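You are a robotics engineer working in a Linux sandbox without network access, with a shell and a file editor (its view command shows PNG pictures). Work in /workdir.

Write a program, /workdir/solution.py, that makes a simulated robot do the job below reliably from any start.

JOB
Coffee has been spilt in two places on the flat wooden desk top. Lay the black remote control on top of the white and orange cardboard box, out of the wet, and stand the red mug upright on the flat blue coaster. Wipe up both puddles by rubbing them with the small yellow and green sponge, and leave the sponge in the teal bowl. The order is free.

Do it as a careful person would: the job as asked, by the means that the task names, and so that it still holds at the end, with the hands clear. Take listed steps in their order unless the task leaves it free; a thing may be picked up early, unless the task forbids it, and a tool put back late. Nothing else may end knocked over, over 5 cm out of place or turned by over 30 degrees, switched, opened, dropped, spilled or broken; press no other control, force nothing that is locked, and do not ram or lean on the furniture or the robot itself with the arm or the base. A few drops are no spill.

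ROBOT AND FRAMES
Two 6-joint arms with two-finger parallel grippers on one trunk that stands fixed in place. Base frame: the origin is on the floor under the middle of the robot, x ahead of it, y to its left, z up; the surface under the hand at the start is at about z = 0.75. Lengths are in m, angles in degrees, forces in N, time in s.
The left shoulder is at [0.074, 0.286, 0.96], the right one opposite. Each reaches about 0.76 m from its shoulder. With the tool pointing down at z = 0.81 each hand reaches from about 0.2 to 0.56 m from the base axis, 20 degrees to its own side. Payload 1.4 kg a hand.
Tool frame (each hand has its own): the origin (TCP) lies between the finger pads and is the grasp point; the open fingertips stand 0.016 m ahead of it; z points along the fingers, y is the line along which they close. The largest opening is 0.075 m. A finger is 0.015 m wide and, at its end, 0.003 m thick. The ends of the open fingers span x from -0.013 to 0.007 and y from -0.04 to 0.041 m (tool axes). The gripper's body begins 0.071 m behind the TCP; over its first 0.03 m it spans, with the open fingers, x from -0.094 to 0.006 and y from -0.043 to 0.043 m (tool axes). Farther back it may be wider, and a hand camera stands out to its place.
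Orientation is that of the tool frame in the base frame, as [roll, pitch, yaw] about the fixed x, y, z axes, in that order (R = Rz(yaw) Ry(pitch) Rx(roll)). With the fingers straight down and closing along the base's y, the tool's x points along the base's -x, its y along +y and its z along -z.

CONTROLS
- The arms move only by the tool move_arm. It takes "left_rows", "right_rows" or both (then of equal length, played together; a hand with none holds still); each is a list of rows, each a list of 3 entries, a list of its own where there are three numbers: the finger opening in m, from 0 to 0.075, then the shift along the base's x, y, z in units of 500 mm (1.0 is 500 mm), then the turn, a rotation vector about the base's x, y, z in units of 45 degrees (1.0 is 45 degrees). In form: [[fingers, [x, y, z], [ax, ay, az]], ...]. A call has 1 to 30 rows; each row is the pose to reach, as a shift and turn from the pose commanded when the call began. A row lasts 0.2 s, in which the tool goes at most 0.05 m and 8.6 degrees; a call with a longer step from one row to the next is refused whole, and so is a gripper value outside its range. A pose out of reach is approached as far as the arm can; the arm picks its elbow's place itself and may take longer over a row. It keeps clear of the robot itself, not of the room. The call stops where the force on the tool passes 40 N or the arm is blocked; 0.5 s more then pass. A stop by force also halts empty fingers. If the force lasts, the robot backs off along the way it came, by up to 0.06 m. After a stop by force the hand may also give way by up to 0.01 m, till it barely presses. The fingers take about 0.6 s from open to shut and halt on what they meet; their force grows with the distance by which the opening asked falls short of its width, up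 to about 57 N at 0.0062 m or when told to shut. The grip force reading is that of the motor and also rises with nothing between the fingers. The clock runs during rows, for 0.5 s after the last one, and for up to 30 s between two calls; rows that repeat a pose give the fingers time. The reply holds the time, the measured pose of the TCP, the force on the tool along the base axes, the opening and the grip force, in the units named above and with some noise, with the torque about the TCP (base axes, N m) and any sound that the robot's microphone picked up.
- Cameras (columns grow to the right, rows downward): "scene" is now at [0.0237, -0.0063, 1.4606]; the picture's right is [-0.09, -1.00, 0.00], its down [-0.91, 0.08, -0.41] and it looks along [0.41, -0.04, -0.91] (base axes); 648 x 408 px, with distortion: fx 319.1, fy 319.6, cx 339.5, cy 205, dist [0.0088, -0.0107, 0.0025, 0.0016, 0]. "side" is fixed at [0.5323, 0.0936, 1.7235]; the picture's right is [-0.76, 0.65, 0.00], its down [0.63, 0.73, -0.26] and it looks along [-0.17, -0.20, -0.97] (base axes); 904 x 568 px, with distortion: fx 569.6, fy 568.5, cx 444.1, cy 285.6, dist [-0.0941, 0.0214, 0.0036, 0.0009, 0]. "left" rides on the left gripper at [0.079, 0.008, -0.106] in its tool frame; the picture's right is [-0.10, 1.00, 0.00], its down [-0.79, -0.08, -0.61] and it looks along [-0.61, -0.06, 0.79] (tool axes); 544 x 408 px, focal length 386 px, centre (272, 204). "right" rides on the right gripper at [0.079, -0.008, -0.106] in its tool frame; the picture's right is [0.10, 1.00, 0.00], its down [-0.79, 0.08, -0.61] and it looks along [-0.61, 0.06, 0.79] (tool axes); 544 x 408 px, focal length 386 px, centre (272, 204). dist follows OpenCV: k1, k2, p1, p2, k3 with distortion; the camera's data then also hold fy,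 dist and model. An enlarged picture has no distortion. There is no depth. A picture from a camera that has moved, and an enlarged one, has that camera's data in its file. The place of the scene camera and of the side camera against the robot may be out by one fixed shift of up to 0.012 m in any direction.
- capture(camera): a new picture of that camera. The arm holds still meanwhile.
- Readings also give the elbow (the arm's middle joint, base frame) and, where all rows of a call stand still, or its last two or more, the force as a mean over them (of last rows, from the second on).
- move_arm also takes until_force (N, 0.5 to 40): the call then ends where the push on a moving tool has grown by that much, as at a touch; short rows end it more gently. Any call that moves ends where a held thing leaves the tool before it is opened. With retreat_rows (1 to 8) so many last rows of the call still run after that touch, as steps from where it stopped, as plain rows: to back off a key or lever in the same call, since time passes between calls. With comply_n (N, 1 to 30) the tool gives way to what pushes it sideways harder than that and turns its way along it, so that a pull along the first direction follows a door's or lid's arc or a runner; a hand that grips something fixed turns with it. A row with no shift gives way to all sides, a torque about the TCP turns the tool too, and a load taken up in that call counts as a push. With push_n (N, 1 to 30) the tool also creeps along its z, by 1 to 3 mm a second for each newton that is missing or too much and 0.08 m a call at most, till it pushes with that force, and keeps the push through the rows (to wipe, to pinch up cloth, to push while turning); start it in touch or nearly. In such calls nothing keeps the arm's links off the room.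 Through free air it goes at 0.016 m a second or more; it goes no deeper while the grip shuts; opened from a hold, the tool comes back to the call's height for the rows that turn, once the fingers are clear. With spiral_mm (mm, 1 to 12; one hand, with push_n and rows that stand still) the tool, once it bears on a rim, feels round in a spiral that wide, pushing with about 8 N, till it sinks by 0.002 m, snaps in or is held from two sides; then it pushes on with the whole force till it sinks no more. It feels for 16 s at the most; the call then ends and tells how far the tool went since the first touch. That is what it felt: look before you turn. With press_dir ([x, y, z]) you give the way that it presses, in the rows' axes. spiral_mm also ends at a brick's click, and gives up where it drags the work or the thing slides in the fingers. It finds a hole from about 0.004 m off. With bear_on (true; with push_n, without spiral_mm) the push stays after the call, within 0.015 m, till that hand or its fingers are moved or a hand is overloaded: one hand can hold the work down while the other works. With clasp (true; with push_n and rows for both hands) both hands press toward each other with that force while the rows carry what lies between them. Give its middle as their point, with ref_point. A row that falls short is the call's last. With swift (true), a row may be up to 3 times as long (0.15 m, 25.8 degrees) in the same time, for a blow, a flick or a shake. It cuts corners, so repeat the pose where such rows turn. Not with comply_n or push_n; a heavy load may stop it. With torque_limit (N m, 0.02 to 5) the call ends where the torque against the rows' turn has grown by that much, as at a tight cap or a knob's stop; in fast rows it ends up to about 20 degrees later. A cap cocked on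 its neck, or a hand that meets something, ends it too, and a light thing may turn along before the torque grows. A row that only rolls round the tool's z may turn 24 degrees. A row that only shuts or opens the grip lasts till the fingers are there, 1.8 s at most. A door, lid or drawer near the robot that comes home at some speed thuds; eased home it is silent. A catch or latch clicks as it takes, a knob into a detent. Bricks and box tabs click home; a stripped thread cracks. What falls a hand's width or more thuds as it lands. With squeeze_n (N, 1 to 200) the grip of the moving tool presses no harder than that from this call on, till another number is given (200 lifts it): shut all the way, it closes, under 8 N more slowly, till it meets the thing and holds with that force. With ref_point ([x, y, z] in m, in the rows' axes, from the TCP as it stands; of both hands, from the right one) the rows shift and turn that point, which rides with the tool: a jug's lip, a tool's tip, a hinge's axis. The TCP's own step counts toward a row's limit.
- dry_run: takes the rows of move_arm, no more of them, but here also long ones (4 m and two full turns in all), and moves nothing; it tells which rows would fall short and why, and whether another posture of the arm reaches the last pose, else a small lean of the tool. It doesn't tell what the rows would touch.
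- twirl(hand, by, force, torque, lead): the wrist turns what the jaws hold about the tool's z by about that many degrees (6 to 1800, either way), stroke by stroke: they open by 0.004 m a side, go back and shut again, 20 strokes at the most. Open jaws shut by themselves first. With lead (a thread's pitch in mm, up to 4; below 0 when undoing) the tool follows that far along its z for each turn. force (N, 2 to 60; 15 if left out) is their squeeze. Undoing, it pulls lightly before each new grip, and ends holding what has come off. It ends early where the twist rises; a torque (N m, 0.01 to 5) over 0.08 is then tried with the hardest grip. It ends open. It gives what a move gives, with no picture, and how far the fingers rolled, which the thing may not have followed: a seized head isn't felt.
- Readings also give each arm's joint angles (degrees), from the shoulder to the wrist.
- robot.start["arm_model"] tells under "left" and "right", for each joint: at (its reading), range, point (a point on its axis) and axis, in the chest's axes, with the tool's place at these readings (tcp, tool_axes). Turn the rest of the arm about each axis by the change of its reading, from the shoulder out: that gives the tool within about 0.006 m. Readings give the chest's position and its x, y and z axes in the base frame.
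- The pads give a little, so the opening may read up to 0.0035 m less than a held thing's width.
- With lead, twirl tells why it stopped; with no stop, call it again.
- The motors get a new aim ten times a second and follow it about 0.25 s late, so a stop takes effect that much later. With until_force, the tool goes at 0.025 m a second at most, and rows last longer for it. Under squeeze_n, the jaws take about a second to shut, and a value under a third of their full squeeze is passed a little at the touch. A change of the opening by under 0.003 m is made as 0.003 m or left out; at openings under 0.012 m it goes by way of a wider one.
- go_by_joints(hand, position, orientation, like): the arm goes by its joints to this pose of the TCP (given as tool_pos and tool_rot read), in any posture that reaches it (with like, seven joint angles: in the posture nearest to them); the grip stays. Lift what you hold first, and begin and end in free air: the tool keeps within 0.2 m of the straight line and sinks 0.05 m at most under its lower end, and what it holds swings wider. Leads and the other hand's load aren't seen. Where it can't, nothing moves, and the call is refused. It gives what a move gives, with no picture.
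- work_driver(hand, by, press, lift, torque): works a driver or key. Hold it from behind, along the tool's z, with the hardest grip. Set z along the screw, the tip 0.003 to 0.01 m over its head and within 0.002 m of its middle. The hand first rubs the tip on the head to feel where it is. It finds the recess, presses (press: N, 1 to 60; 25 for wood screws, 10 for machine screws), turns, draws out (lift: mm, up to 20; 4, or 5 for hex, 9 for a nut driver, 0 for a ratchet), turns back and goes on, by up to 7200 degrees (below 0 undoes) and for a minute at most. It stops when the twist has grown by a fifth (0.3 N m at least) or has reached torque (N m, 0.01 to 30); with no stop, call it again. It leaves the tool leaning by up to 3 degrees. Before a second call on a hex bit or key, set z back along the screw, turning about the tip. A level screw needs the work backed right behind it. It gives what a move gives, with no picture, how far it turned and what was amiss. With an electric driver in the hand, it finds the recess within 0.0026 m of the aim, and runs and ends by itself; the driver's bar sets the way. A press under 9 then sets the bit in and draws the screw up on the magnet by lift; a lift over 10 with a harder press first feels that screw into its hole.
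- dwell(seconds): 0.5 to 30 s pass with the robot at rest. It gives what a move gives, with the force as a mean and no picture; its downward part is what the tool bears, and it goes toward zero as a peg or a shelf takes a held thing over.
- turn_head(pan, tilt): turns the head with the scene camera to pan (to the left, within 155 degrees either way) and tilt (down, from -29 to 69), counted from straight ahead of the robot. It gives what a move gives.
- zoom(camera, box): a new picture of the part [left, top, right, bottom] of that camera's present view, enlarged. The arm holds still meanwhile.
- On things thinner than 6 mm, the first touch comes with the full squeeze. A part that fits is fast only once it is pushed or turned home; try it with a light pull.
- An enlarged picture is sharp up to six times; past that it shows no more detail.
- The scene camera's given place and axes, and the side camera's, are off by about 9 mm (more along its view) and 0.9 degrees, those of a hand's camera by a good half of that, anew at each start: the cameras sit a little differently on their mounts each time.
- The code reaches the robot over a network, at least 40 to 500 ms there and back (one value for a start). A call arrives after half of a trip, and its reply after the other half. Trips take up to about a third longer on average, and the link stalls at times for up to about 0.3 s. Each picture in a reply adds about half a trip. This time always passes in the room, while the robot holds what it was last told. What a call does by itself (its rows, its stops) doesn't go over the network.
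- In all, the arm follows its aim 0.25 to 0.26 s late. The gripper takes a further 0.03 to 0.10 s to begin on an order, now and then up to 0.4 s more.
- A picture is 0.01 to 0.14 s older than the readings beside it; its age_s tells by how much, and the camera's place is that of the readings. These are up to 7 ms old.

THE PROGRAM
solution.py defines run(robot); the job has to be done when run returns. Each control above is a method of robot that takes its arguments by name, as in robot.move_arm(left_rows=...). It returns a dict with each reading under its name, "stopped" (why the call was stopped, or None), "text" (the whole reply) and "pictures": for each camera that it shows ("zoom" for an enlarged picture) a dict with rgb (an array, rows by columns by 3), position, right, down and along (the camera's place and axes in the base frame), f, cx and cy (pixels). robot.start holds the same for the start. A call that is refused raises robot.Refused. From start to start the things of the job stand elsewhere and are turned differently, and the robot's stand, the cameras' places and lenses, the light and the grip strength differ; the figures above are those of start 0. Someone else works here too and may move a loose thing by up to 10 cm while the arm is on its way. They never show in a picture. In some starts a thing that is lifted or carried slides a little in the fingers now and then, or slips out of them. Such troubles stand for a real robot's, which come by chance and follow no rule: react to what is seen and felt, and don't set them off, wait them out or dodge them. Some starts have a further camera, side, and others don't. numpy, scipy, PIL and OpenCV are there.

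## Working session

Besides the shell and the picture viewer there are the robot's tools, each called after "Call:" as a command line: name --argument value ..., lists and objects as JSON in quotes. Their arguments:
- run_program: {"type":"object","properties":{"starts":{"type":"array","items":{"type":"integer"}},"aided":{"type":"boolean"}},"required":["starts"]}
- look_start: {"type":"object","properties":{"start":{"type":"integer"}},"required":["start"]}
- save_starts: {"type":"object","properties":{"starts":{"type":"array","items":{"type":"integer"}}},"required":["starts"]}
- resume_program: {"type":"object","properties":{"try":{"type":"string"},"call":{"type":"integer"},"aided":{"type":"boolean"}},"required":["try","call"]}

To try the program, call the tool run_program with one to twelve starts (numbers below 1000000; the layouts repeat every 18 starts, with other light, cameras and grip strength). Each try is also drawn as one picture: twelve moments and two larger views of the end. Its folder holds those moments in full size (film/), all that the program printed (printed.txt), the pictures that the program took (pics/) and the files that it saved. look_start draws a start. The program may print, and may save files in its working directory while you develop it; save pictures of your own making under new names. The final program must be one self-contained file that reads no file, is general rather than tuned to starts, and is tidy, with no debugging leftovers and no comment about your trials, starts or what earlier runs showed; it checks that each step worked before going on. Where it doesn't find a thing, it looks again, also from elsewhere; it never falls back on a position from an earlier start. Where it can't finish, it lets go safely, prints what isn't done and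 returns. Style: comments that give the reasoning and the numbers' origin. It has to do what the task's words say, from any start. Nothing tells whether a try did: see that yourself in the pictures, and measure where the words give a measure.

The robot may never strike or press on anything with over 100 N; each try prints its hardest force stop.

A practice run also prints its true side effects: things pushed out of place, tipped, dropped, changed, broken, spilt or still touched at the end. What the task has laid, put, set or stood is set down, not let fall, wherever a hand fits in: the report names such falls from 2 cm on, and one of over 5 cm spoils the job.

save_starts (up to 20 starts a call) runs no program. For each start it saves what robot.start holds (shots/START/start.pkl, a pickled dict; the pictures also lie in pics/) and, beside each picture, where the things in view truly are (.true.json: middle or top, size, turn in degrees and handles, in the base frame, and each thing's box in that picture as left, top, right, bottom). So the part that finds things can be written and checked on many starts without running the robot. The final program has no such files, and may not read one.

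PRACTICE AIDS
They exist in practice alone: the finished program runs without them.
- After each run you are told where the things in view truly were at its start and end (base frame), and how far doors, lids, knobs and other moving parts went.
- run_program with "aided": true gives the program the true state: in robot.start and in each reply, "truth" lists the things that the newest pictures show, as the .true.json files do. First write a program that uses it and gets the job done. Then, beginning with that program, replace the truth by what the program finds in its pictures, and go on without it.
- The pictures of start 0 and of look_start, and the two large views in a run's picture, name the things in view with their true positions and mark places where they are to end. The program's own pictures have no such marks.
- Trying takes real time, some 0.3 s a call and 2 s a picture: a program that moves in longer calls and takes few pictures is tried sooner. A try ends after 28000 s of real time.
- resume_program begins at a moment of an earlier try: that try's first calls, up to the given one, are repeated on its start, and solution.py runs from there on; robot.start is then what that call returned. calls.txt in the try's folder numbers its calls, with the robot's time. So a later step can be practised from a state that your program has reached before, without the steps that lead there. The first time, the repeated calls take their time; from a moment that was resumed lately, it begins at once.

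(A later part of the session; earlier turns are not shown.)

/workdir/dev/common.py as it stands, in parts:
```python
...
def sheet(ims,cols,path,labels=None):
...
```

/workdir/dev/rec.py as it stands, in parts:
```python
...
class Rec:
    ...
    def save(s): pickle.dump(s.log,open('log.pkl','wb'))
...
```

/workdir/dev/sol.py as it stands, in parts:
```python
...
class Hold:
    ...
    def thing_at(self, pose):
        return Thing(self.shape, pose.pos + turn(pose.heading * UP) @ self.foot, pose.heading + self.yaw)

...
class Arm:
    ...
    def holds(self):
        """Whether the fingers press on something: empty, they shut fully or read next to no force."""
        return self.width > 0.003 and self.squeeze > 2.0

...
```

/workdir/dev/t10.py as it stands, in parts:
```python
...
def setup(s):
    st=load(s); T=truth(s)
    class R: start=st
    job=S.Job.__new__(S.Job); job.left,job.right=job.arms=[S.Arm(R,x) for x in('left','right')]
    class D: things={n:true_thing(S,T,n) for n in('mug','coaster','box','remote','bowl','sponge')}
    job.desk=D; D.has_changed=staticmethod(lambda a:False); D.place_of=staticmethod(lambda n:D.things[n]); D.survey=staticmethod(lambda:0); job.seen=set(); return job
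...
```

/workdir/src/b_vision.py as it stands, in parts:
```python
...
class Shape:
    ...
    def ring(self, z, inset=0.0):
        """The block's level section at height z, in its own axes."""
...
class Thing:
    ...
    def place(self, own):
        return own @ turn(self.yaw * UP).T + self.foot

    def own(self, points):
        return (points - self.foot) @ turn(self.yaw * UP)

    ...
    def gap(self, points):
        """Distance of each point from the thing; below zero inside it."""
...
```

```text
truly, at the start (base frame, m): remote control middle [0.515, -0.05, 0.76], turned 92.0 degrees; thermal box middle [0.48, 0.12, 0.783], turned -90.0 degrees; mug middle [0.335, 0.176, 0.8], turned 140.0 degrees; printed coaster middle [0.597, 0.146, 0.76], turned 81.0 degrees; sponge middle [0.34, -0.21, 0.766]; food bowl middle [0.481, -0.315, 0.771], turned 23.0 degrees; remote control input key middle [0.47, -0.043, 0.771], slid to -0.0 (shut 0.0, open 0.002); remote control power key middle [0.447, -0.062, 0.771], slid to -0.0 (shut 0.0, open 0.002); black keyboard mute key middle [0.45, 0.322, 0.774], slid to -0.0 (shut 0.0, open 0.004); black keyboard number pad enter key middle [0.469, 0.322, 0.774], slid to -0.0 (shut 0.0, open 0.004); black keyboard number pad dot key middle [0.45, 0.341, 0.774], slid to -0.0 (shut 0.0, open 0.004); remote control brighter key middle [0.495, -0.06, 0.771], slid to -0.0 (shut 0.0, open 0.002); black keyboard calc key middle [0.488, 0.323, 0.774], slid to -0.0 (shut 0.0, open 0.004); remote control dimmer key middle [0.52, -0.041, 0.771], slid to -0.0 (shut 0.0, open 0.002); black keyboard number pad three key middle [0.469, 0.341, 0.774], slid to -0.0 (shut 0.0, open 0.004); black keyboard number pad zero key middle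 [0.449, 0.36, 0.774], slid to -0.0 (shut 0.0, open 0.004)
truly, at the end (base frame, m): remote control middle [0.494, 0.134, 0.823], turned 7.0 degrees; thermal box middle [0.48, 0.12, 0.783], turned -90.0 degrees; mug middle [0.608, 0.143, 0.814], turned -91.0 degrees; printed coaster middle [0.597, 0.146, 0.76], turned 81.0 degrees; sponge middle [0.481, -0.314, 0.776]; food bowl middle [0.481, -0.315, 0.771], turned 23.0 degrees; gamepad right stick middle [0.352, 0.448, 0.799], turned to -0.0 degrees (shut -20.0, open 20.0); gamepad left stick middle [0.343, 0.491, 0.799], turned to -0.0 degrees (shut -20.0, open 20.0); gamepad two key middle [0.375, 0.424, 0.79], slid to -0.0 (shut 0.0, open 0.002); gamepad pause key middle [0.374, 0.475, 0.791], slid to -0.0 (shut 0.0, open 0.002); gamepad one key middle [0.38, 0.439, 0.79], slid to -0.0 (shut 0.0, open 0.002); gamepad middle [0.341, 0.469, 0.773], turned -78.0 degrees; gamepad cross key middle [0.36, 0.518, 0.791], slid to -0.0 (shut 0.0, open 0.002); black keyboard right ctrl key middle [0.447, 0.436, 0.774], slid to -0.0 (shut 0.0, open 0.004); black keyboard left key middle [0.448, 0.417, 0.774], slid to -0.0 (shut 0.0, open 0.004); black keyboard fn key middle [0.447, 0.455, 0.774], slid to -0.0 (shut 0.0, open 0.004)
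truly, parts that move: remote control input key slides from 0 (shut) to 2 (open) mm: -0 at the start, -0 to -0 on the way, -0 at the end; remote control power key slides from 0 (shut) to 2 (open) mm: -0 at the start, -0 to -0 on the way, -0 at the end; black keyboard mute key slides from 0 (shut) to 4 (open) mm: -0 at the start, -0 to -0 on the way, -0 at the end; black keyboard number pad enter key slides from 0 (shut) to 4 (open) mm: -0 at the start, -0 to -0 on the way, -0 at the end; black keyboard number pad dot key slides from 0 (shut) to 4 (open) mm: -0 at the start, -0 to -0 on the way, -0 at the end; remote control brighter key slides from 0 (shut) to 2 (open) mm: -0 at the start, -0 to -0 on the way, -0 at the end; black keyboard calc key slides from 0 (shut) to 4 (open) mm: -0 at the start, -0 to -0 on the way, -0 at the end; remote control dimmer key slides from 0 (shut) to 2 (open) mm: -0 at the start, -0 to -0 on the way, -0 at the end
All is done.

start 511: the program ran to its end; ended at 381 s after 277 calls; force stops 0; side effects: none; picture: runs/027_start511/film.png
truly, at the start (base frame, m): remote control middle [0.455, -0.005, 0.76], turned -83.0 degrees; thermal box middle [0.43, 0.17, 0.783], turned -90.0 degrees; mug middle [0.326, 0.126, 0.8], turned 87.0 degrees; printed coaster middle [0.574, 0.204, 0.76], turned 116.0 degrees; sponge middle [0.288, -0.182, 0.766]; food bowl middle [0.482, -0.246, 0.771], turned 88.0 degrees; remote control dimmer key middle [0.451, -0.015, 0.771], slid to -0.0 (shut 0.0, open 0.002); remote control brighter key middle [0.474, 0.006, 0.771], slid to -0.0 (shut 0.0, open 0.002); remote control input key middle [0.501, -0.009, 0.771], slid to -0.0 (shut 0.0, open 0.002); remote control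 power key middle [0.521, 0.012, 0.771], slid to -0.0 (shut 0.0, open 0.002); black keyboard mute key middle [0.4, 0.372, 0.774], slid to -0.0 (shut 0.0, open 0.004); black keyboard number pad enter key middle [0.419, 0.372, 0.774], slid to -0.0 (shut 0.0, open 0.004); black keyboard calc key middle [0.438, 0.373, 0.774], slid to -0.0 (shut 0.0, open 0.004); black keyboard number pad dot key middle [0.4, 0.391, 0.774], slid to -0.0 (shut 0.0, open 0.004); black keyboard plus key middle [0.457, 0.373, 0.774], slid to -0.0 (shut 0.0, open 0.004); black keyboard number pad three key middle [0.419, 0.391, 0.774], slid to -0.0 (shut 0.0, open 0.004)
truly, at the end (base frame, m): remote control middle [0.421, 0.168, 0.823], turned 177.0 degrees; thermal box middle [0.42, 0.167, 0.783], turned -93.0 degrees; mug middle [0.582, 0.22, 0.814], turned 71.0 degrees; printed coaster middle [0.575, 0.204, 0.76], turned 116.0 degrees; sponge middle [0.481, -0.247, 0.778]; food bowl middle [0.482, -0.246, 0.771], turned 88.0 degrees; gamepad right stick middle [0.302, 0.498, 0.799], turned to -0.0 degrees (shut -20.0, open 20.0); gamepad left stick middle [0.293, 0.541, 0.799], turned to -0.0 degrees (shut -20.0, open 20.0); gamepad pause key middle [0.324, 0.525, 0.791], slid to -0.0 (shut 0.0, open 0.002); gamepad middle [0.291, 0.519, 0.773], turned -78.0 degrees; gamepad cross key middle [0.31, 0.568, 0.791], slid to -0.0 (shut 0.0, open 0.002); black keyboard right key middle [0.399, 0.429, 0.774], slid to -0.0 (shut 0.0, open 0.004); black keyboard number pad zero key middle [0.399, 0.41, 0.774], slid to -0.0 (shut 0.0, open 0.004); black keyboard down key middle [0.398, 0.448, 0.774], slid to -0.0 (shut 0.0, open 0.004); black keyboard number pad dot key middle [0.4, 0.391,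 0.774], slid to -0.0 (shut 0.0, open 0.004); black keyboard left key middle [0.398, 0.467, 0.774], slid to -0.0 (shut 0.0, open 0.004)
truly, parts that move: remote control dimmer key slides from 0 (shut) to 2 (open) mm: -0 at the start, -0 to -0 on the way, -0 at the end; remote control brighter key slides from 0 (shut) to 2 (open) mm: -0 at the start, -0 to -0 on the way, -0 at the end; remote control input key slides from 0 (shut) to 2 (open) mm: -0 at the start, -0 to -0 on the way, -0 at the end; remote control power key slides from 0 (shut) to 2 (open) mm: -0 at the start, -0 to -0 on the way, -0 at the end; black keyboard mute key slides from 0 (shut) to 4 (open) mm: -0 at the start, -0 to -0 on the way, -0 at the end; black keyboard number pad enter key slides from 0 (shut) to 4 (open) mm: -0 at the start, -0 to -0 on the way, -0 at the end; black keyboard calc key slides from 0 (shut) to 4 (open) mm: -0 at the start, -0 to -0 on the way, -0 at the end; black keyboard number pad dot key slides from 0 (shut) to 4 (open) mm: -0 at the start, -0 to -0 on the way, -0 at the end
While standing the mug on the coaster: the mug doesn't come to sit on the coaster.
All is done.

start 512: the program ran to its end; ended at 325 s after 198 calls; force stops 0; side effects: none; picture: runs/027_start512/film.png
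truly, at the start (base frame, m): remote control middle [0.49, -0.05, 0.76], turned -90.0 degrees; thermal box middle [0.387, 0.21, 0.783], turned -175.0 degrees; mug middle [0.391, 0.049, 0.8], turned -34.0 degrees; printed coaster middle [0.63, 0.135, 0.76], turned 55.0 degrees; sponge middle [0.34, -0.21, 0.766]; food bowl middle [0.438, -0.357, 0.771], turned -81.0 degrees; remote control dimmer key middle [0.485, -0.059, 0.771], slid to -0.0 (shut 0.0, open 0.002); remote control brighter key middle [0.51, -0.041, 0.771], slid to -0.0 (shut 0.0, open 0.002); black keyboard mute key middle [0.45, 0.322, 0.774], slid to -0.0 (shut 0.0, open 0.004); remote control input key middle [0.535, -0.059, 0.771], slid to -0.0 (shut 0.0, open 0.002); black keyboard number pad enter key middle [0.469, 0.322, 0.774], slid to -0.0 (shut 0.0, open 0.004); black keyboard number pad dot key middle [0.45, 0.341, 0.774], slid to -0.0 (shut 0.0, open 0.004); remote control power key middle [0.558, -0.041, 0.771], slid to -0.0 (shut 0.0, open 0.002); black keyboard calc key middle [0.488, 0.323, 0.774], slid to -0.0 (shut 0.0, open 0.004); black keyboard number pad three key middle [0.469, 0.341, 0.774], slid to -0.0 (shut 0.0, open 0.004); black keyboard number pad zero key middle [0.449, 0.36, 0.774], slid to -0.0 (shut 0.0, open 0.004)
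truly, at the end (base frame, m): remote control middle [0.39, 0.205, 0.823], turned -86.0 degrees; thermal box middle [0.387, 0.21, 0.783], turned -175.0 degrees; mug middle [0.633, 0.121, 0.814], turned -56.0 degrees; printed coaster middle [0.63, 0.135, 0.76], turned 56.0 degrees; sponge middle [0.438, -0.355, 0.777]; food bowl middle [0.438, -0.357, 0.771], turned -81.0 degrees; gamepad right stick middle [0.352, 0.448, 0.799], turned to -0.0 degrees (shut -20.0, open 20.0); gamepad left stick middle [0.343, 0.491, 0.799], turned to -0.0 degrees (shut -20.0, open 20.0); gamepad two key middle [0.375, 0.424, 0.79], slid to -0.0 (shut 0.0, open 0.002); gamepad one key middle [0.38, 0.439, 0.79], slid to -0.0 (shut 0.0, open 0.002); gamepad pause key middle [0.374, 0.475, 0.791], slid to -0.0 (shut 0.0, open 0.002); gamepad middle [0.341, 0.469, 0.773], turned -78.0 degrees; gamepad cross key middle [0.36, 0.518, 0.791], slid to -0.0 (shut 0.0, open 0.002); black keyboard left key middle [0.448, 0.417, 0.774], slid to -0.0 (shut 0.0, open 0.004); black keyboard right ctrl key middle [0.447, 0.436, 0.774], slid to -0.0 (shut 0.0, open 0.004); black keyboard down key middle [0.448, 0.398, 0.774], slid to -0.0 (shut 0.0, open 0.004)
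truly, parts that move: remote control dimmer key slides from 0 (shut) to 2 (open) mm: -0 at the start, -0 to -0 on the way, -0 at the end; remote control brighter key slides from 0 (shut) to 2 (open) mm: -0 at the start, -0 to -0 on the way, -0 at the end; black keyboard mute key slides from 0 (shut) to 4 (open) mm: -0 at the start, -0 to -0 on the way, -0 at the end; remote control input key slides from 0 (shut) to 2 (open) mm: -0 at the start, -0 to -0 on the way, -0 at the end; black keyboard number pad enter key slides from 0 (shut) to 4 (open) mm: -0 at the start, -0 to -0 on the way, -0 at the end; black keyboard number pad dot key slides from 0 (shut) to 4 (open) mm: -0 at the start, -0 to -0 on the way, -0 at the end; remote control power key slides from 0 (shut) to 2 (open) mm: -0 at the start, -0 to -0 on the way, -0 at the end; black keyboard calc key slides from 0 (shut) to 4 (open) mm: -0 at the start, -0 to -0 on the way, -0 at the end
While standing the mug on the coaster: something has been moved.
All is done.

start 513: the program ran to its end; ended at 327 s after 219 calls; force stops 0; side effects: none; picture: runs/027_start513/film.png
truly, at the start (base frame, m): remote control middle [0.54, 0.05, 0.76], turned -90.0 degrees; thermal box middle [0.525, 0.31, 0.783], turned -162.0 degrees; mug middle [0.402, 0.165, 0.8], turned 177.0 degrees; printed coaster middle [0.696, 0.173, 0.76], turned -105.0 degrees; sponge middle [0.406, -0.198, 0.766]; food bowl middle [0.555, -0.214, 0.771], turned -82.0 degrees; remote control dimmer key middle [0.535, 0.041, 0.771], slid to -0.0 (shut 0.0, open 0.002); remote control brighter key middle [0.56, 0.059, 0.771], slid to -0.0 (shut 0.0, open 0.002); remote control input key middle [0.585,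 0.041, 0.771], slid to -0.0 (shut 0.0, open 0.002); black keyboard mute key middle [0.5, 0.422, 0.774], slid to -0.0 (shut 0.0, open 0.004); remote control power key middle [0.608, 0.059, 0.771], slid to -0.0 (shut 0.0, open 0.002); black keyboard number pad enter key middle [0.519, 0.422, 0.774], slid to -0.0 (shut 0.0, open 0.004); black keyboard number pad dot key middle [0.5, 0.441, 0.774], slid to -0.0 (shut 0.0, open 0.004); black keyboard number pad three key middle [0.519, 0.441, 0.774], slid to -0.0 (shut 0.0, open 0.004); black keyboard calc key middle [0.538, 0.423, 0.774], slid to -0.0 (shut 0.0, open 0.004); black keyboard number pad zero key middle [0.499, 0.46, 0.774], slid to -0.0 (shut 0.0, open 0.004)
truly, at the end (base frame, m): remote control middle [0.525, 0.295, 0.823], turned -72.0 degrees; thermal box middle [0.525, 0.31, 0.783], turned -162.0 degrees; mug middle [0.688, 0.166, 0.814], turned -112.0 degrees; printed coaster middle [0.696, 0.173, 0.76], turned -104.0 degrees; sponge middle [0.555, -0.214, 0.781]; food bowl middle [0.555, -0.214, 0.771], turned -82.0 degrees; gamepad right stick middle [0.402, 0.548, 0.799], turned to -0.0 degrees (shut -20.0, open 20.0); gamepad left stick middle [0.393, 0.591, 0.799], turned to -0.0 degrees (shut -20.0, open 20.0); gamepad middle [0.391, 0.569, 0.773], turned -78.0 degrees; gamepad pause key middle [0.424, 0.575, 0.791], slid to -0.0 (shut 0.0, open 0.002); gamepad cross key middle [0.41, 0.618, 0.791], slid to -0.0 (shut 0.0, open 0.002); black keyboard mute key middle [0.5, 0.422, 0.774], slid to -0.0 (shut 0.0, open 0.004); black keyboard number pad dot key middle [0.5, 0.441, 0.774], slid to -0.0 (shut 0.0, open 0.004); black keyboard number pad zero key middle [0.499, 0.46, 0.774], slid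 to -0.0 (shut 0.0, open 0.004); black keyboard right key middle [0.499, 0.479, 0.774], slid to -0.0 (shut 0.0, open 0.004); black keyboard down key middle [0.498, 0.498, 0.774], slid to -0.0 (shut 0.0, open 0.004)
truly, parts that move: remote control dimmer key slides from 0 (shut) to 2 (open) mm: -0 at the start, -0 to -0 on the way, -0 at the end; remote control brighter key slides from 0 (shut) to 2 (open) mm: -0 at the start, -0 to -0 on the way, -0 at the end; remote control input key slides from 0 (shut) to 2 (open) mm: -0 at the start, -0 to -0 on the way, -0 at the end; black keyboard mute key slides from 0 (shut) to 4 (open) mm: -0 at the start, -0 to -0 on the way, -0 at the end; remote control power key slides from 0 (shut) to 2 (open) mm: -0 at the start, -0 to -0 on the way, -0 at the end; black keyboard number pad enter key slides from 0 (shut) to 4 (open) mm: -0 at the start, -0 to -0 on the way, -0 at the end; black keyboard number pad dot key slides from 0 (shut) to 4 (open) mm: -0 at the start, -0 to -0 on the way, -0 at the end; black keyboard number pad three key slides from 0 (shut) to 4 (open) mm: -0 at the start, -0 to -0 on the way, -0 at the end
While standing the mug on the coaster: the left hand has met something on its way down.
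All is done.

start 514: the program ran to its end; ended at 394 s after 226 calls; force stops 0; side effects: red mug tipped; picture: runs/027_start514/film.png
truly, at the start (base frame, m): remote control middle [0.49, 0.05, 0.76], turned -90.0 degrees; thermal box middle [0.474, 0.236, 0.783], turned 84.0 degrees; mug middle [0.345, 0.186, 0.8], turned -83.0 degrees; printed coaster middle [0.634, 0.221, 0.76], turned 127.0 degrees; sponge middle [0.332, -0.132, 0.766]; food bowl middle [0.499, -0.217, 0.771], turned 154.0 degrees; remote control dimmer key middle [0.485, 0.041, 0.771], slid to -0.0 (shut 0.0, open 0.002); remote control brighter key middle [0.51, 0.059, 0.771], slid to -0.0 (shut 0.0, open 0.002); remote control input key middle [0.535, 0.041, 0.771], slid to -0.0 (shut 0.0, open 0.002); remote control power key middle [0.558, 0.059, 0.771], slid to -0.0 (shut 0.0, open 0.002); black keyboard mute key middle [0.45, 0.422, 0.774], slid to -0.0 (shut 0.0, open 0.004)
truly, at the end (base frame, m): remote control middle [0.463, 0.268, 0.823], turned -168.0 degrees; thermal box middle [0.474, 0.281, 0.783], turned 92.0 degrees; mug middle [0.541, 0.148, 0.79], turned -55.0 degrees; printed coaster middle [0.634, 0.221, 0.76], turned 127.0 degrees; sponge middle [0.501, -0.219, 0.776]; food bowl middle [0.501, -0.217, 0.771], turned 154.0 degrees; gamepad right stick middle [0.352, 0.548, 0.799], turned to -0.0 degrees (shut -20.0, open 20.0); gamepad two key middle [0.375, 0.524, 0.79], slid to -0.0 (shut 0.0, open 0.002); gamepad one key middle [0.38, 0.54, 0.79], slid to -0.0 (shut 0.0, open 0.002); gamepad left stick middle [0.343, 0.591, 0.799], turned to -0.0 degrees (shut -20.0, open 20.0); gamepad pause key middle [0.374, 0.575, 0.791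], slid to -0.0 (shut 0.0, open 0.002); gamepad middle [0.341, 0.569, 0.773], turned -78.0 degrees; gamepad cross key middle [0.36, 0.618, 0.791], slid to -0.0 (shut 0.0, open 0.002); black keyboard number pad dot key middle [0.45, 0.441, 0.774], slid to -0.0 (shut 0.0, open 0.004); black keyboard mute key middle [0.45, 0.422, 0.774], slid to -0.0 (shut 0.0, open 0.004); black keyboard number pad zero key middle [0.449, 0.46, 0.774], slid to -0.0 (shut 0.0, open 0.004)
truly, parts that move: remote control dimmer key slides from 0 (shut) to 2 (open) mm: -0 at the start, -0 to -0 on the way, -0 at the end; remote control brighter key slides from 0 (shut) to 2 (open) mm: -0 at the start, -0 to -0 on the way, -0 at the end; remote control input key slides from 0 (shut) to 2 (open) mm: -0 at the start, -0 to -0 on the way, -0 at the end; remote control power key slides from 0 (shut) to 2 (open) mm: -0 at the start, -0 to -0 on the way, -0 at the end; black keyboard mute key slides from 0 (shut) to 4 (open) mm: -0 at the start, -0 to -0 on the way, -0 at the end; gamepad right stick turns from -20 (shut) to 20 (open) degrees: 0 at the start, 0 to 0 on the way, -0 at the end; gamepad two key slides from 0 (shut) to 2 (open) mm: -0 at the start, -0 to -0 on the way, -0 at the end; gamepad one key slides from 0 (shut) to 2 (open) mm: -0 at the start, -0 to -0 on the way, -0 at the end
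While standing the mug on the coaster: the left arm was stopped: stopped in row 15 (left hand): the held thing left the tool; the commanded pose is now the measured one.
While standing the mug on the coaster: the left hand doesn't find the mug.
While standing the mug on the coaster: the left hand doesn't find the mug.
While standing the mug on the coaster: the left hand doesn't find the mug.
While standing the mug on the coaster: the left hand doesn't find the mug.
While standing the mug on the coaster: the left hand doesn't find the mug.
While standing the mug on the coaster: the left hand doesn't find the mug.
While standing the mug on the coaster: the left hand doesn't find the mug.
Not done: standing the mug on the coaster.

start 515: the program ran to its end; ended at 234 s after 191 calls; force stops 0; side effects: none; picture: runs/027_start515/film.png
truly, at the start (base frame, m): remote control middle [0.579, 0.008, 0.76], turned -87.0 degrees; thermal box middle [0.38, 0.239, 0.783], turned -153.0 degrees; mug middle [0.399, 0.079, 0.8], turned 156.0 degrees; printed coaster middle [0.567, 0.172, 0.76], turned 160.0 degrees; sponge middle [0.282, -0.16, 0.766]; food bowl middle [0.386, -0.316, 0.771], turned -4.0 degrees; black keyboard mute key middle [0.4, 0.372, 0.774], slid to -0.0 (shut 0.0, open 0.004); black keyboard number pad enter key middle [0.419, 0.372, 0.774], slid to -0.0 (shut 0.0, open 0.004); black keyboard calc key middle [0.438, 0.373, 0.774], slid to -0.0 (shut 0.0, open 0.004); black keyboard number pad dot key middle [0.4, 0.391, 0.774], slid to -0.0 (shut 0.0, open 0.004); black keyboard number pad three key middle [0.419, 0.391, 0.774], slid to -0.0 (shut 0.0, open 0.004); black keyboard plus key middle [0.457, 0.373, 0.774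], slid to -0.0 (shut 0.0, open 0.004); remote control dimmer key middle [0.574, -0.001, 0.771], slid to -0.0 (shut 0.0, open 0.002); black keyboard number pad six key middle [0.438, 0.392, 0.774], slid to -0.0 (shut 0.0, open 0.004); black keyboard number pad zero key middle [0.399, 0.41, 0.774], slid to -0.0 (shut 0.0, open 0.004); black keyboard number pad minus key middle [0.476, 0.374, 0.774], slid to -0.0 (shut 0.0, open 0.004)
truly, at the end (base frame, m): remote control middle [0.353, 0.172, 0.823], turned -58.0 degrees; thermal box middle [0.359, 0.171, 0.783], turned -147.0 degrees; mug middle [0.553, 0.172, 0.814], turned -178.0 degrees; printed coaster middle [0.567, 0.172, 0.76], turned 160.0 degrees; sponge middle [0.385, -0.312, 0.78]; food bowl middle [0.386, -0.315, 0.771], turned -3.0 degrees; gamepad right stick middle [0.302, 0.498, 0.799], turned to -0.0 degrees (shut -20.0, open 20.0); gamepad two key middle [0.325, 0.474, 0.79], slid to -0.0 (shut 0.0, open 0.002); gamepad left stick middle [0.293, 0.541, 0.799], turned to -0.0 degrees (shut -20.0, open 20.0); gamepad one key middle [0.33, 0.489, 0.79], slid to -0.0 (shut 0.0, open 0.002); gamepad pause key middle [0.324, 0.525, 0.791], slid to -0.0 (shut 0.0, open 0.002); gamepad middle [0.291, 0.519, 0.773], turned -78.0 degrees; gamepad cross key middle [0.31, 0.568, 0.791], slid to -0.0 (shut 0.0, open 0.002); black keyboard right key middle [0.399, 0.429, 0.774], slid to -0.0 (shut 0.0, open 0.004); black keyboard down key middle [0.398, 0.448, 0.774], slid to -0.0 (shut 0.0, open 0.004); black keyboard number pad zero key middle [0.399, 0.41, 0.774], slid to -0.0 (shut 0.0, open 0.004)
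truly, parts that move: black keyboard mute key slides from 0 (shut) to 4 (open) mm: -0 at the start, -0 to -0 on the way, -0 at the end; black keyboard number pad enter key slides from 0 (shut) to 4 (open) mm: -0 at the start, -0 to -0 on the way, -0 at the end; black keyboard calc key slides from 0 (shut) to 4 (open) mm: -0 at the start, -0 to -0 on the way, -0 at the end; black keyboard number pad dot key slides from 0 (shut) to 4 (open) mm: -0 at the start, -0 to -0 on the way, -0 at the end; black keyboard number pad three key slides from 0 (shut) to 4 (open) mm: -0 at the start, -0 to -0 on the way, -0 at the end; black keyboard plus key slides from 0 (shut) to 4 (open) mm: -0 at the start, -0 to -0 on the way, -0 at the end; remote control dimmer key slides from 0 (shut) to 2 (open) mm: -0 at the start, -0 to -0 on the way, -0 at the end; black keyboard number pad six key slides from 0 (shut) to 4 (open) mm: -0 at the start, -0 to -0 on the way, -0 at the end
While laying the remote on the box: something has been moved.
All is done.
```

View /workdir/runs/027_start514/film.png

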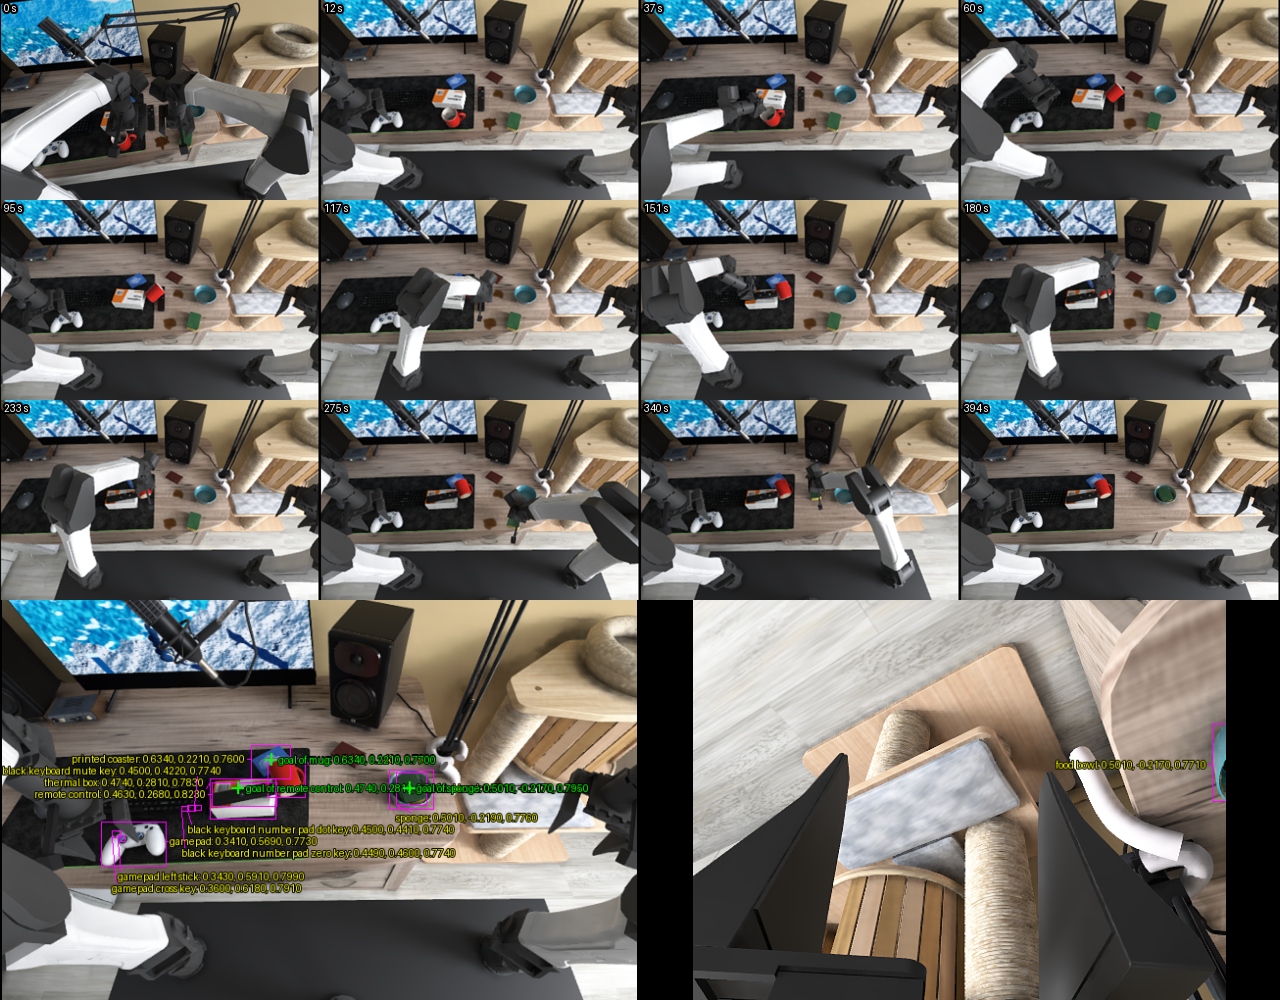

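```bash
cd /workdir; ls runs/027_start514 runs/027_start514/pics | head -120; head -70 runs/027_start514/calls.txt | cut -c1-200
```

```text
runs/027_start514:
calls.txt
film
film.png
pics
printed.txt
solution.py

runs/027_start514/pics:
000_left.json
000_left.png
000_right.json
000_right.png
000_scene.json
000_scene.png
000_side.json
000_side.png
002_scene.json
002_scene.png
005_left.json
005_left.png
010_right.json
010_right.png
011_zoom.json
011_zoom.png
012_zoom.json
012_zoom.png
015_zoom.json
015_zoom.png
016_left.json
016_left.png
019_left.json
019_left.png
032_zoom.json
032_zoom.png
038_zoom.json
038_zoom.png
039_zoom.json
039_zoom.png
040_zoom.json
040_zoom.png
043_left.json
043_left.png
048_zoom.json
048_zoom.png
049_left.json
049_left.png
053_zoom.json
053_zoom.png
054_zoom.json
054_zoom.png
055_zoom.json
055_zoom.png
058_left.json
058_left.png
064_right.json
064_right.png
069_zoom.json
069_zoom.png
070_left.json
070_left.png
072_left.json
072_left.png
085_zoom.json
085_zoom.png
088_zoom.json
088_zoom.png
092_zoom.json
092_zoom.png
105_zoom.json
105_zoom.png
113_zoom.json
113_zoom.png
115_zoom.json
115_zoom.png
116_left.json
116_left.png
120_zoom.json
120_zoom.png
123_zoom.json
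123_zoom.png
124_left.json
124_left.png
127_zoom.json
127_zoom.png
130_zoom.json
130_zoom.png
131_left.json
131_left.png
134_zoom.json
134_zoom.png
137_zoom.json
137_zoom.png
138_left.json
138_left.png
141_zoom.json
141_zoom.png
144_zoom.json
144_zoom.png
145_left.json
145_left.png
148_zoom.json
148_zoom.png
151_zoom.json
151_zoom.png
152_left.json
152_left.png
155_zoom.json
155_zoom.png
158_zoom.json
158_zoom.png
159_right.json
159_right.png
161_right.json
161_right.png
174_zoom.json
174_zoom.png
189_zoom.json
189_zoom.png
214_zoom.json
1 1.3 s turn_head
2 1.6 s capture
3 2.8 s move_arm
4 6.4 s move_arm
5 6.7 s capture
6 8.3 s move_arm
7 12.1 s move_arm
8 12.5 s capture
9 13.4 s zoom
10 14.2 s zoom
11 20.6 s move_arm
12 20.9 s zoom
13 22.9 s capture
14 26.2 s move_arm
15 26.5 s capture
16 27.8 s move_arm
17 28.8 s move_arm
18 29.9 s move_arm
19 30.9 s move_arm
20 31.9 s move_arm
21 32.9 s move_arm
22 33.9 s move_arm
23 35.5 s move_arm
24 37.2 s move_arm
25 38.3 s move_arm
26 38.6 s zoom
27 45.8 s move_arm
28 46.8 s move_arm
29 51.3 s move_arm
30 51.6 s zoom
31 53.9 s zoom
32 55.5 s zoom
33 60.0 s move_arm
34 60.4 s capture
35 61.5 s move_arm
36 65.0 s move_arm
37 72.9 s move_arm
38 73.2 s zoom
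39 74.6 s capture
40 75.9 s move_arm
41 81.2 s move_arm
42 81.5 s zoom
43 83.7 s zoom
44 85.4 s zoom
45 90.1 s move_arm
46 90.4 s capture
47 91.6 s move_arm
48 95.1 s move_arm
49 100.5 s move_arm
50 100.8 s capture
51 101.9 s move_arm
52 105.3 s move_arm
53 111.1 s move_arm
54 111.4 s zoom
55 113.1 s capture
56 115.8 s move_arm
57 116.1 s capture
58 117.3 s move_arm
59 118.4 s move_arm
60 119.4 s move_arm
61 120.5 s move_arm
62 121.5 s move_arm
63 122.5 s move_arm
64 123.5 s move_arm
65 125.1 s move_arm
66 127.2 s move_arm
67 128.2 s move_arm
68 128.5 s zoom
69 135.7 s move_arm
70 135.9 s zoom
```

```bash
cd /workdir; python3 - <<'E'
from PIL import Image
import glob
fs=['012_zoom','032_zoom','038_zoom','048_zoom','049_left','120_zoom']
ims=[Image.open(f'runs/027_start514/pics/{f}.png').convert('RGB') for f in fs]
W=648;H=408
o=Image.new('RGB',(W*2,H*3))
for i,m in enumerate(ims):
    m.thumbnail((W,H)); o.paste(m,((i%2)*W,(i//2)*H))
o.save('a.png')
E
cat dev/slips.py
```

```text
from common import *
import glob,os
for d in sorted(glob.glob('/workdir/runs/0*')):
    if not os.path.exists(d+'/printed.txt') or 'left hand): the held thing left' not in open(d+'/printed.txt').read(): continue
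    L=pickle.load(open(d+'/log.pkl','rb'))
    for i,(n,k,r) in enumerate(L):
        if n=='move_arm' and r['stopped'] and 'left hand): the held' in r['stopped']:
            def T(rng,name):
                for j in rng:
                    if isinstance(L[j][2],dict):
                        for t in L[j][2].get('truth') or []:
                            if t['name']==name: return t['centre'],t.get('yaw'),t.get('tilt')
            prev=[L[j][2] for j in range(i) if L[j][0]=='move_arm'][-1]
            print(os.path.basename(d),i,'w',prev['left_width'],'from',np.round(prev['left_tool_pos'],3),'at',np.round(r['left_tool_pos'],3),r['stopped'][8:17],'| after',T(range(i+1,len(L)),'mug' if prev['left_width']<.02 else 'remote control'))
```

View /workdir/a.png

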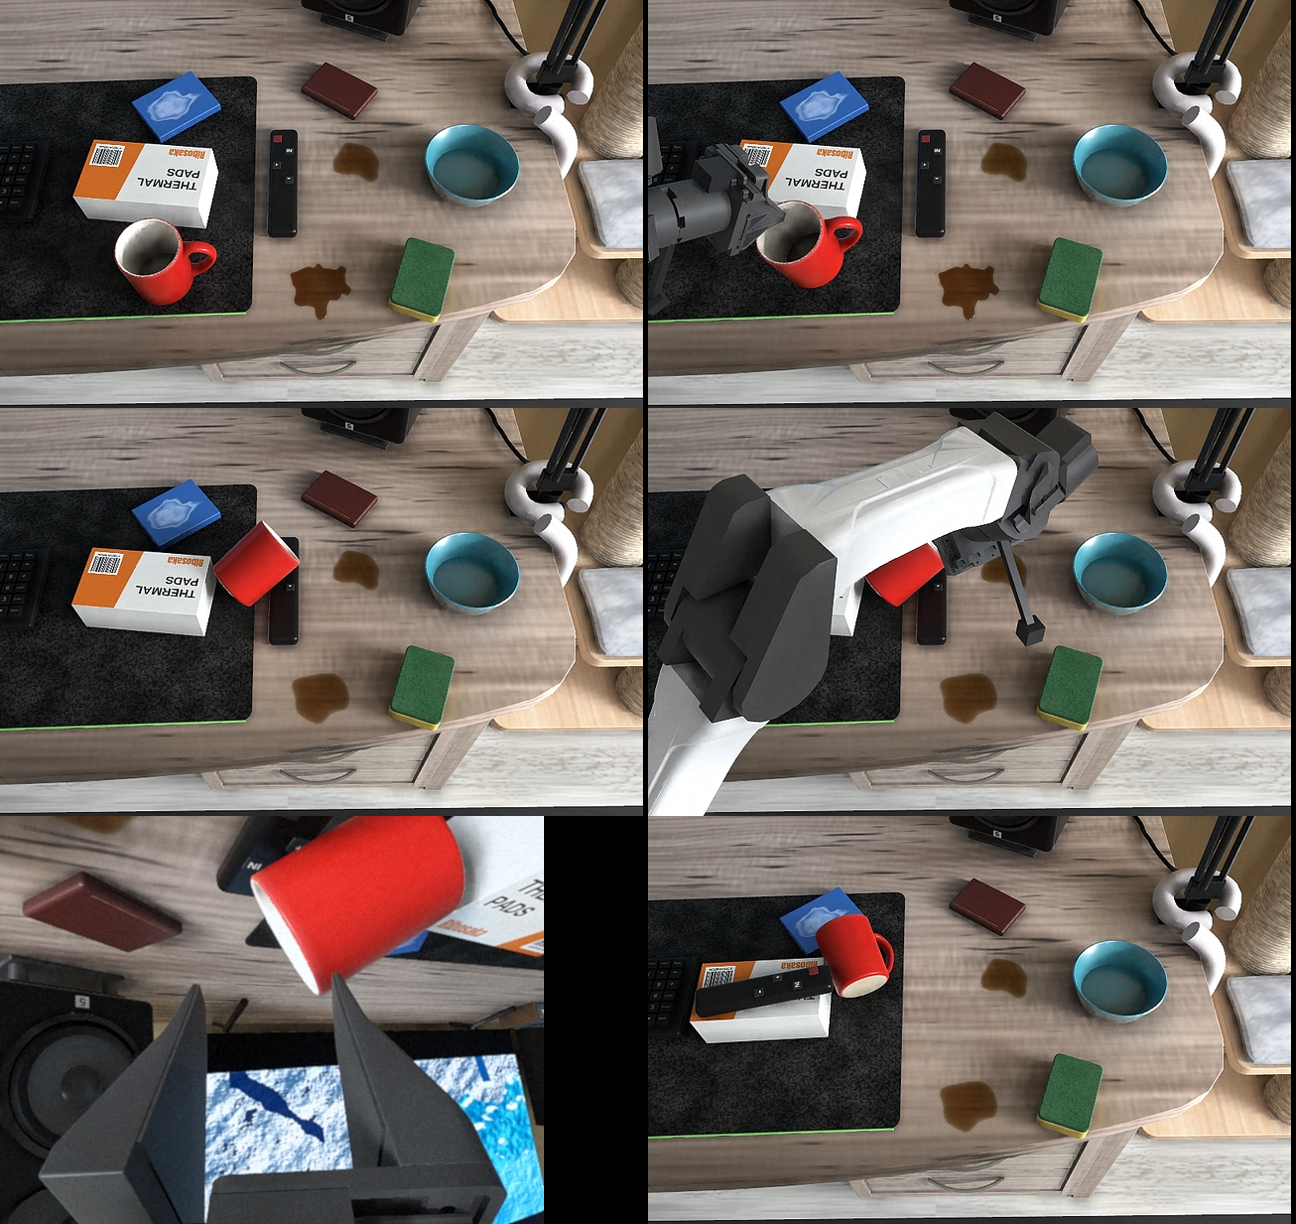

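```bash
cd /workdir/dev; timeout 550 python3 slips.py 2>&1 | tail -30; ls /workdir/runs | wc -l
```

```text
008_start3 32 w 0.0049 from [0.378 0.299 0.911] at [0.631 0.209 0.926] in row 14 | after ([0.644, 0.213, 0.788], -80.0, 89)
009_start19 22 w 0.0075 from [0.322 0.186 0.839] at [0.321 0.189 0.88 ] in row 5  | after ([0.316, 0.182, 0.8], 8.0, 0)
014_start29 30 w 0.0086 from [0.442 0.149 0.842] at [0.44  0.149 0.882] in row 5  | after ([0.421, 0.135, 0.8], 162.0, 0)
014_start45 26 w 0.0083 from [0.436 0.191 0.896] at [0.621 0.152 0.933] in row 18 | after ([0.595, 0.151, 0.8], -128.0, 0)
015_start29 26 w 0.0086 from [0.398 0.112 0.868] at [0.413 0.1   0.895] in row 1  | after ([0.408, 0.103, 0.8], 164.0, 0)
015_start29 88 w 0.0414 from [ 0.562 -0.002  0.768] at [ 0.56  -0.001  0.801] in row 6  | after ([0.573, 0.007, 0.76], -86.0, 0)
024_start305 27 w 0.0031 from [0.328 0.074 0.888] at [0.331 0.071 0.91 ] in row 2  | after ([0.336, 0.059, 0.8], -88.0, 0)
025_start396 27 w 0.0084 from [0.385 0.118 0.883] at [0.379 0.027 0.896] in row 6  | after ([0.385, -0.017, 0.788], 0.0, 89)
025_start417 109 w 0.0418 from [0.462 0.052 0.812] at [0.475 0.065 0.889] in row 6  | after ([0.463, 0.047, 0.76], -82.0, 0)
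Traceback (most recent call last):
  File "/workdir/dev/slips.py", line 5, in <module>
    L=pickle.load(open(d+'/log.pkl','rb'))
                  ~~~~^^^^^^^^^^^^^^^^^^^
FileNotFoundError: [Errno 2] No such file or directory: '/workdir/runs/027_start509/log.pkl'
118
```

```bash
cd /workdir/dev; cat common.py t10.py; ls ../shots | tr '\n' ' '; ls
```

```text
import pickle, json, glob, os, numpy as np, cv2
def load(s): return pickle.load(open(f'/workdir/shots/{s}/start.pkl','rb'))
def truth(s):
    T={}
    for f in glob.glob(f'/workdir/shots/{s}/pics/*.true.json'):
        for t in json.load(open(f))['things']: T.setdefault(t['name'],t)
    return T
def sheet(ims,cols,path,labels=None):
    h=max(i.shape[0] for i in ims); w=max(i.shape[1] for i in ims)
    rows=(len(ims)+cols-1)//cols
    out=np.zeros((rows*h,cols*w,3),np.uint8)
    for k,i in enumerate(ims):
        i=np.ascontiguousarray(i).copy()
        if labels: cv2.putText(i,str(labels[k]),(4,18),0,0.6,(255,255,0),2)
        r,c=divmod(k,cols); out[r*h:r*h+i.shape[0],c*w:c*w+i.shape[1]]=i
    cv2.imwrite(path,out[...,::-1])
from scipy.spatial.transform import Rotation as Rot
from scipy.optimize import least_squares
np.set_printoptions(precision=4,suppress=True,linewidth=170)
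def cam(p):
    K=np.array([[p['f'],0,p['cx']],[0,p.get('fy',p['f']),p['cy']],[0,0,1.]])
    return K,np.array(p.get('dist',np.zeros(5)),float),Rot.from_matrix(np.array([p['right'],p['down'],p['along']]).T).as_matrix(),np.array(p['position'],float)
def ray(p,uv):
    K,D,R,c=cam(p); n=cv2.undistortPoints(np.array(uv,float).reshape(-1,1,2),K,D).reshape(-1,2)
    return c,np.c_[n,np.ones(len(n))]@R.T
def proj(p,X,R=None,c=None):
    K,D,R0,c0=cam(p); R=R0 if R is None else R; c=c0 if c is None else c
    return cv2.projectPoints((np.array(X,float).reshape(-1,3)-c)@R,np.zeros(3),np.zeros(3),K,D)[0].reshape(-1,2)
def true_thing(S,T,name):
    key={'mug':'mug','coaster':'printed coaster','box':'thermal box','remote':'remote control','bowl':'food bowl','sponge':'sponge'}[name]
    t=T[key]; c=np.array(t['centre'],float); shape=getattr(S,name.upper())
    if name=='sponge':
        k=np.array(t['corners'])[:,:2]; e=[k[1]-k[0],k[2]-k[1]]; e=max(e,key=np.linalg.norm)
        return S.Thing(shape,np.r_[c[:2],c[2]-0.016],S.bearing(e))
    yaw=t['yaw']+(90 if name=='remote' else 0); c[2]=t['foot_top_z'][0]
    if name=='mug': c=c-0.019*S.along(yaw)
    return S.Thing(shape,c,yaw)
def draw(S,view,things,im=None,lean=None,pivot=None,col=(255,0,255)):
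    im=(255*(view.rgb/255.)**0.7).astype(np.uint8) if im is None else im
    for t in things:
        P=S.outline(view,t)[0]
        if t.shape is S.MUG: P=np.vstack([P,t.handle()])
        if lean is not None: P=(P-pivot)@S.turn(lean)+pivot
        for q in view.project(P):
            if np.abs(q).max()<5000: cv2.circle(im,(int(round(q[0])),int(round(q[1]))),1,col,-1)
    return im
"""kinematic run of the left arm's two steps on the true layouts: gaps to the microphone, joint margins"""
import sys,time; from common import *; from replay import module; import mic as MIC
S=module('/workdir/dev/sol.py')
def setup(s):
    st=load(s); T=truth(s)
    class R: start=st
    job=S.Job.__new__(S.Job); job.left,job.right=job.arms=[S.Arm(R,x) for x in('left','right')]
    class D: things={n:true_thing(S,T,n) for n in('mug','coaster','box','remote','bowl','sponge')}
    job.desk=D; D.has_changed=staticmethod(lambda a:False); D.place_of=staticmethod(lambda n:D.things[n]); D.survey=staticmethod(lambda:0); job.seen=set(); return job
def sim(job,s,verbose=False):
    arm=job.left; M=MIC.mic(s); log=[]; phase=['']
    def play(poses):
        for p in poses:
            pos=arm.drawn_in(p.pos,p.axes); log.append((phase[0],MIC.gap(MIC.balls(arm,pos,p.axes),M),arm.posture(p)[0],p))
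        arm.pose=poses[-1]; arm.pos=arm.pose.pos; arm.axes=arm.pose.axes
    arm.play=play; job.check_load=lambda a:None; arm.play([job.parked(arm)]); info=[]
    def take(a,hold):
        t=job.desk.things[hold.name]; pl=job.planner(a,hold.name); a.width=hold.opening
        phase[0]=hold.name[0]+'-to'; job.travel(a,job.planner(a).look_pose(hold,t)); info.append(f'L{a.pose.tilt:.0f}'); a.move(pl.grasp_pose(hold,t).shifted(.038*S.UP)); a.move(pl.grasp_pose(hold,t))
        a.load=hold; job.desk.things.pop(hold.name); a.width=0.008 if hold.name=='mug' else .04; a.move(a.pose.shifted(.045*S.UP)); phase[0]=hold.name[0]+'-carry'
        info.append(f't{hold.tilt} s{np.sign(hold.foot[1]):.0f} h{a.pose.heading:.0f}')
    def land(z,*x): a=arm; a.move(a.pose.at_height(z+.03)); info.append(f'>h{a.pose.heading:.0f}'); phase[0]=a.load.name[0]+'-back'; a.width=a.load.opening; return True
    job.take=take; arm.sink=land; job.sight_load=lambda a,z:None; arm.holds=lambda:False
    for n,b in(('mug','coaster'),('remote','box')):
        job.move_onto(n,b); job.clear_away(arm)
    out=''
    for ph in dict.fromkeys(l[0] for l in log if l[0]):
        l=[x for x in log if x[0]==ph]; out+=f' {ph} {min(x[1] for x in l)*1000:4.0f}/{min(x[2] for x in l):2.0f}/{len(l):2d}'
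    if verbose:
        for x in log: print(x[0],round(x[1]*1000),round(x[2]),x[3].pos.round(3),round(x[3].heading),round(x[3].tilt))
    return out,info,log
if __name__=='__main__':
  for s in map(int,sys.argv[1:]) if sys.argv[1:] else range(18):
    t=time.time(); out,info,log=sim(setup(s),s,len(sys.argv)==2); print(f'{s:2d}',out,*info,f'{time.time()-t:.0f}s')
0 1 10 11 12 13 14 15 16 17 2 200 201 202 203 204 205 206 207 208 209 210 211 212 213 214 215 216 217 218 219 220 221 222 223 224 225 226 227 228 229 230 231 232 233 234 235 236 237 238 239 3 4 5 6 7 8 9 a.png
b.png
build.sh
chg.py
colstat.py
common.py
dist.py
edit.py
expA.py
fingerfit.py
hand.pkl
hf.py
kin.py
mic.py
mk.sh
pp.py
probe_body.py
probe_head.py
rec.py
replay.py
rg.py
show.py
sk.py
skew.py
sl.py
slips.py
sol.py
solution_dev_old.py
sv.py
sv2.py
t1.py
t10.py
t11.py
t12.py
t13.py
t14.py
t15.py
t16.py
t17.py
t18.py
t19.py
t2.py
t20.py
t21.py
t22.py
t23.py
t24.py
t25.py
t26.py
t27.py
t28.py
t29.py
t3.py
t30.py
t31.py
t32.py
t33.py
t34.py
t4.py
t40.py
t41.py
t42.py
t43.py
t44.py
t45.py
t46.py
t5.py
t6.py
t7.py
t8.py
t9.py
tl.py
wb.py
wet.py
wet2.py
wet3.py
z_dev.py
z_topple.py
```

```bash
cd /workdir/dev; cat > t50.py <<'E'
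"""top view of the mug's route, and how much of it lies over edges"""
import sys,time; from t10 import *
def tip(things,p):
    out=0.02
    for n,w,inner in(('box',.9,.01),('remote',.4,.01),('coaster',.35,.008)):
        t=things[n]; g=t.gap(np.array([[p[0],p[1],t.foot[2]-0.1]]))[0]
        s=t.shape; own=np.abs(t.own(p))[:2]-(s.length/2,s.width/2); g=np.linalg.norm(np.maximum(own,0))+min(own.max(),0)
        if -inner<g<0.036: out=max(out,w)
    return out
ims=[]; tot=[]
for s in map(int,sys.argv[1:]) if sys.argv[1:] else range(18):
    job=setup(s); things=dict(job.desk.things); holds=[]
    oc=job.choose_hold
    def ch(*a): holds.append(oc(*a)); return holds[-1]
    job.choose_hold=ch
    t0=time.time(); out,info,log=sim(job,s)
    P=[holds[0].thing_at(l[3]).foot for l in log if l[0]=='m-carry']
    e=[tip(things,p) for p in P]
    im=np.full((300,300,3),255,np.uint8); px=lambda p:(int(200-p[1]*480),int(390-p[0]*480))
    for n,t in things.items():
        if n in('bowl','sponge'): continue
        cv2.polylines(im,[np.array([px(q) for q in t.place(t.shape.ring(0))])],True,(0,0,0),1)
    for p,w in zip(P,e): cv2.circle(im,px(p),3,(int(255*min(w*1.2,1)),int(200*(1-w)),0),-1)
    ims.append(im); tot.append(sum(e)); print(s,len(P),round(sum(e),1),'zmax',round(max(p[2] for p in P),3),out[:44],*info[:3],f'{time.time()-t0:.0f}s')
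print('mean',np.mean(tot)); sheet(ims,6,'/workdir/a.png',list(range(len(ims))))
E
timeout 570 python3 t50.py
```

```text
0 25 7.5 zmax 0.846  m-to  116/ 8/30 m-carry   57/26/25 m-back   L10 t56 s-1 h-83 >h11 4s
1 22 7.9 zmax 0.846  m-to  117/ 7/26 m-carry   71/13/22 m-back   L10 t56 s-1 h-55 >h22 3s
2 21 6.4 zmax 0.846  m-to  124/ 8/24 m-carry   71/19/21 m-back   L10 t56 s-1 h-16 >h39 4s
3 22 7.5 zmax 0.846  m-to  149/ 8/26 m-carry   98/23/22 m-back   L10 t56 s-1 h-56 >h35 4s
4 12 1.2 zmax 0.807  m-to  128/ 8/29 m-carry   77/26/12 m-back   L20 t56 s-1 h30 >h8 1s
5 27 8.3 zmax 0.846  m-to  149/ 8/24 m-carry   98/19/27 m-back   L10 t56 s-1 h-40 >h36 4s
6 23 5.7 zmax 0.846  m-to  129/ 8/28 m-carry   67/26/23 m-back   L10 t56 s-1 h-70 >h34 4s
7 18 4.2 zmax 0.846  m-to   73/ 8/26 m-carry   55/24/18 m-back   L10 t56 s1 h37 >h-1 4s
8 18 1.0 zmax 0.807  m-to  119/ 8/28 m-carry   51/24/18 m-back   L10 t56 s-1 h36 >h24 2s
9 27 5.4 zmax 0.807  m-to  171/ 8/22 m-carry   78/15/27 m-back   L20 t56 s-1 h-33 >h19 3s
10 30 9.8 zmax 0.846  m-to  145/ 8/24 m-carry   81/19/30 m-back   L10 t56 s-1 h-43 >h42 4s
11 12 1.2 zmax 0.807  m-to   68/ 8/28 m-carry   91/28/12 m-back   L10 t56 s-1 h16 >h46 1s
12 22 6.5 zmax 0.846  m-to  115/ 8/25 m-carry   70/26/22 m-back   L10 t56 s-1 h-51 >h13 4s
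13 23 7.0 zmax 0.846  m-to  162/ 8/28 m-carry   78/15/23 m-back   L10 t56 s-1 h40 >h14 4s
14 29 2.7 zmax 0.846  m-to   89/ 8/32 m-carry   48/26/29 m-back   L10 t50 s-1 h-103 >h33 3s
15 28 5.5 zmax 0.846  m-to  143/ 8/24 m-carry   62/18/28 m-back   L10 t56 s-1 h-43 >h29 3s
16 19 1.0 zmax 0.838  m-to  158/ 8/28 m-carry   66/15/19 m-back   L10 t56 s-1 h53 >h33 3s
17 17 1.0 zmax 0.83  m-to  105/ 8/25 m-carry   88/14/17 m-back   L10 t56 s-1 h-50 >h17 1s
mean 4.998333333333334
```

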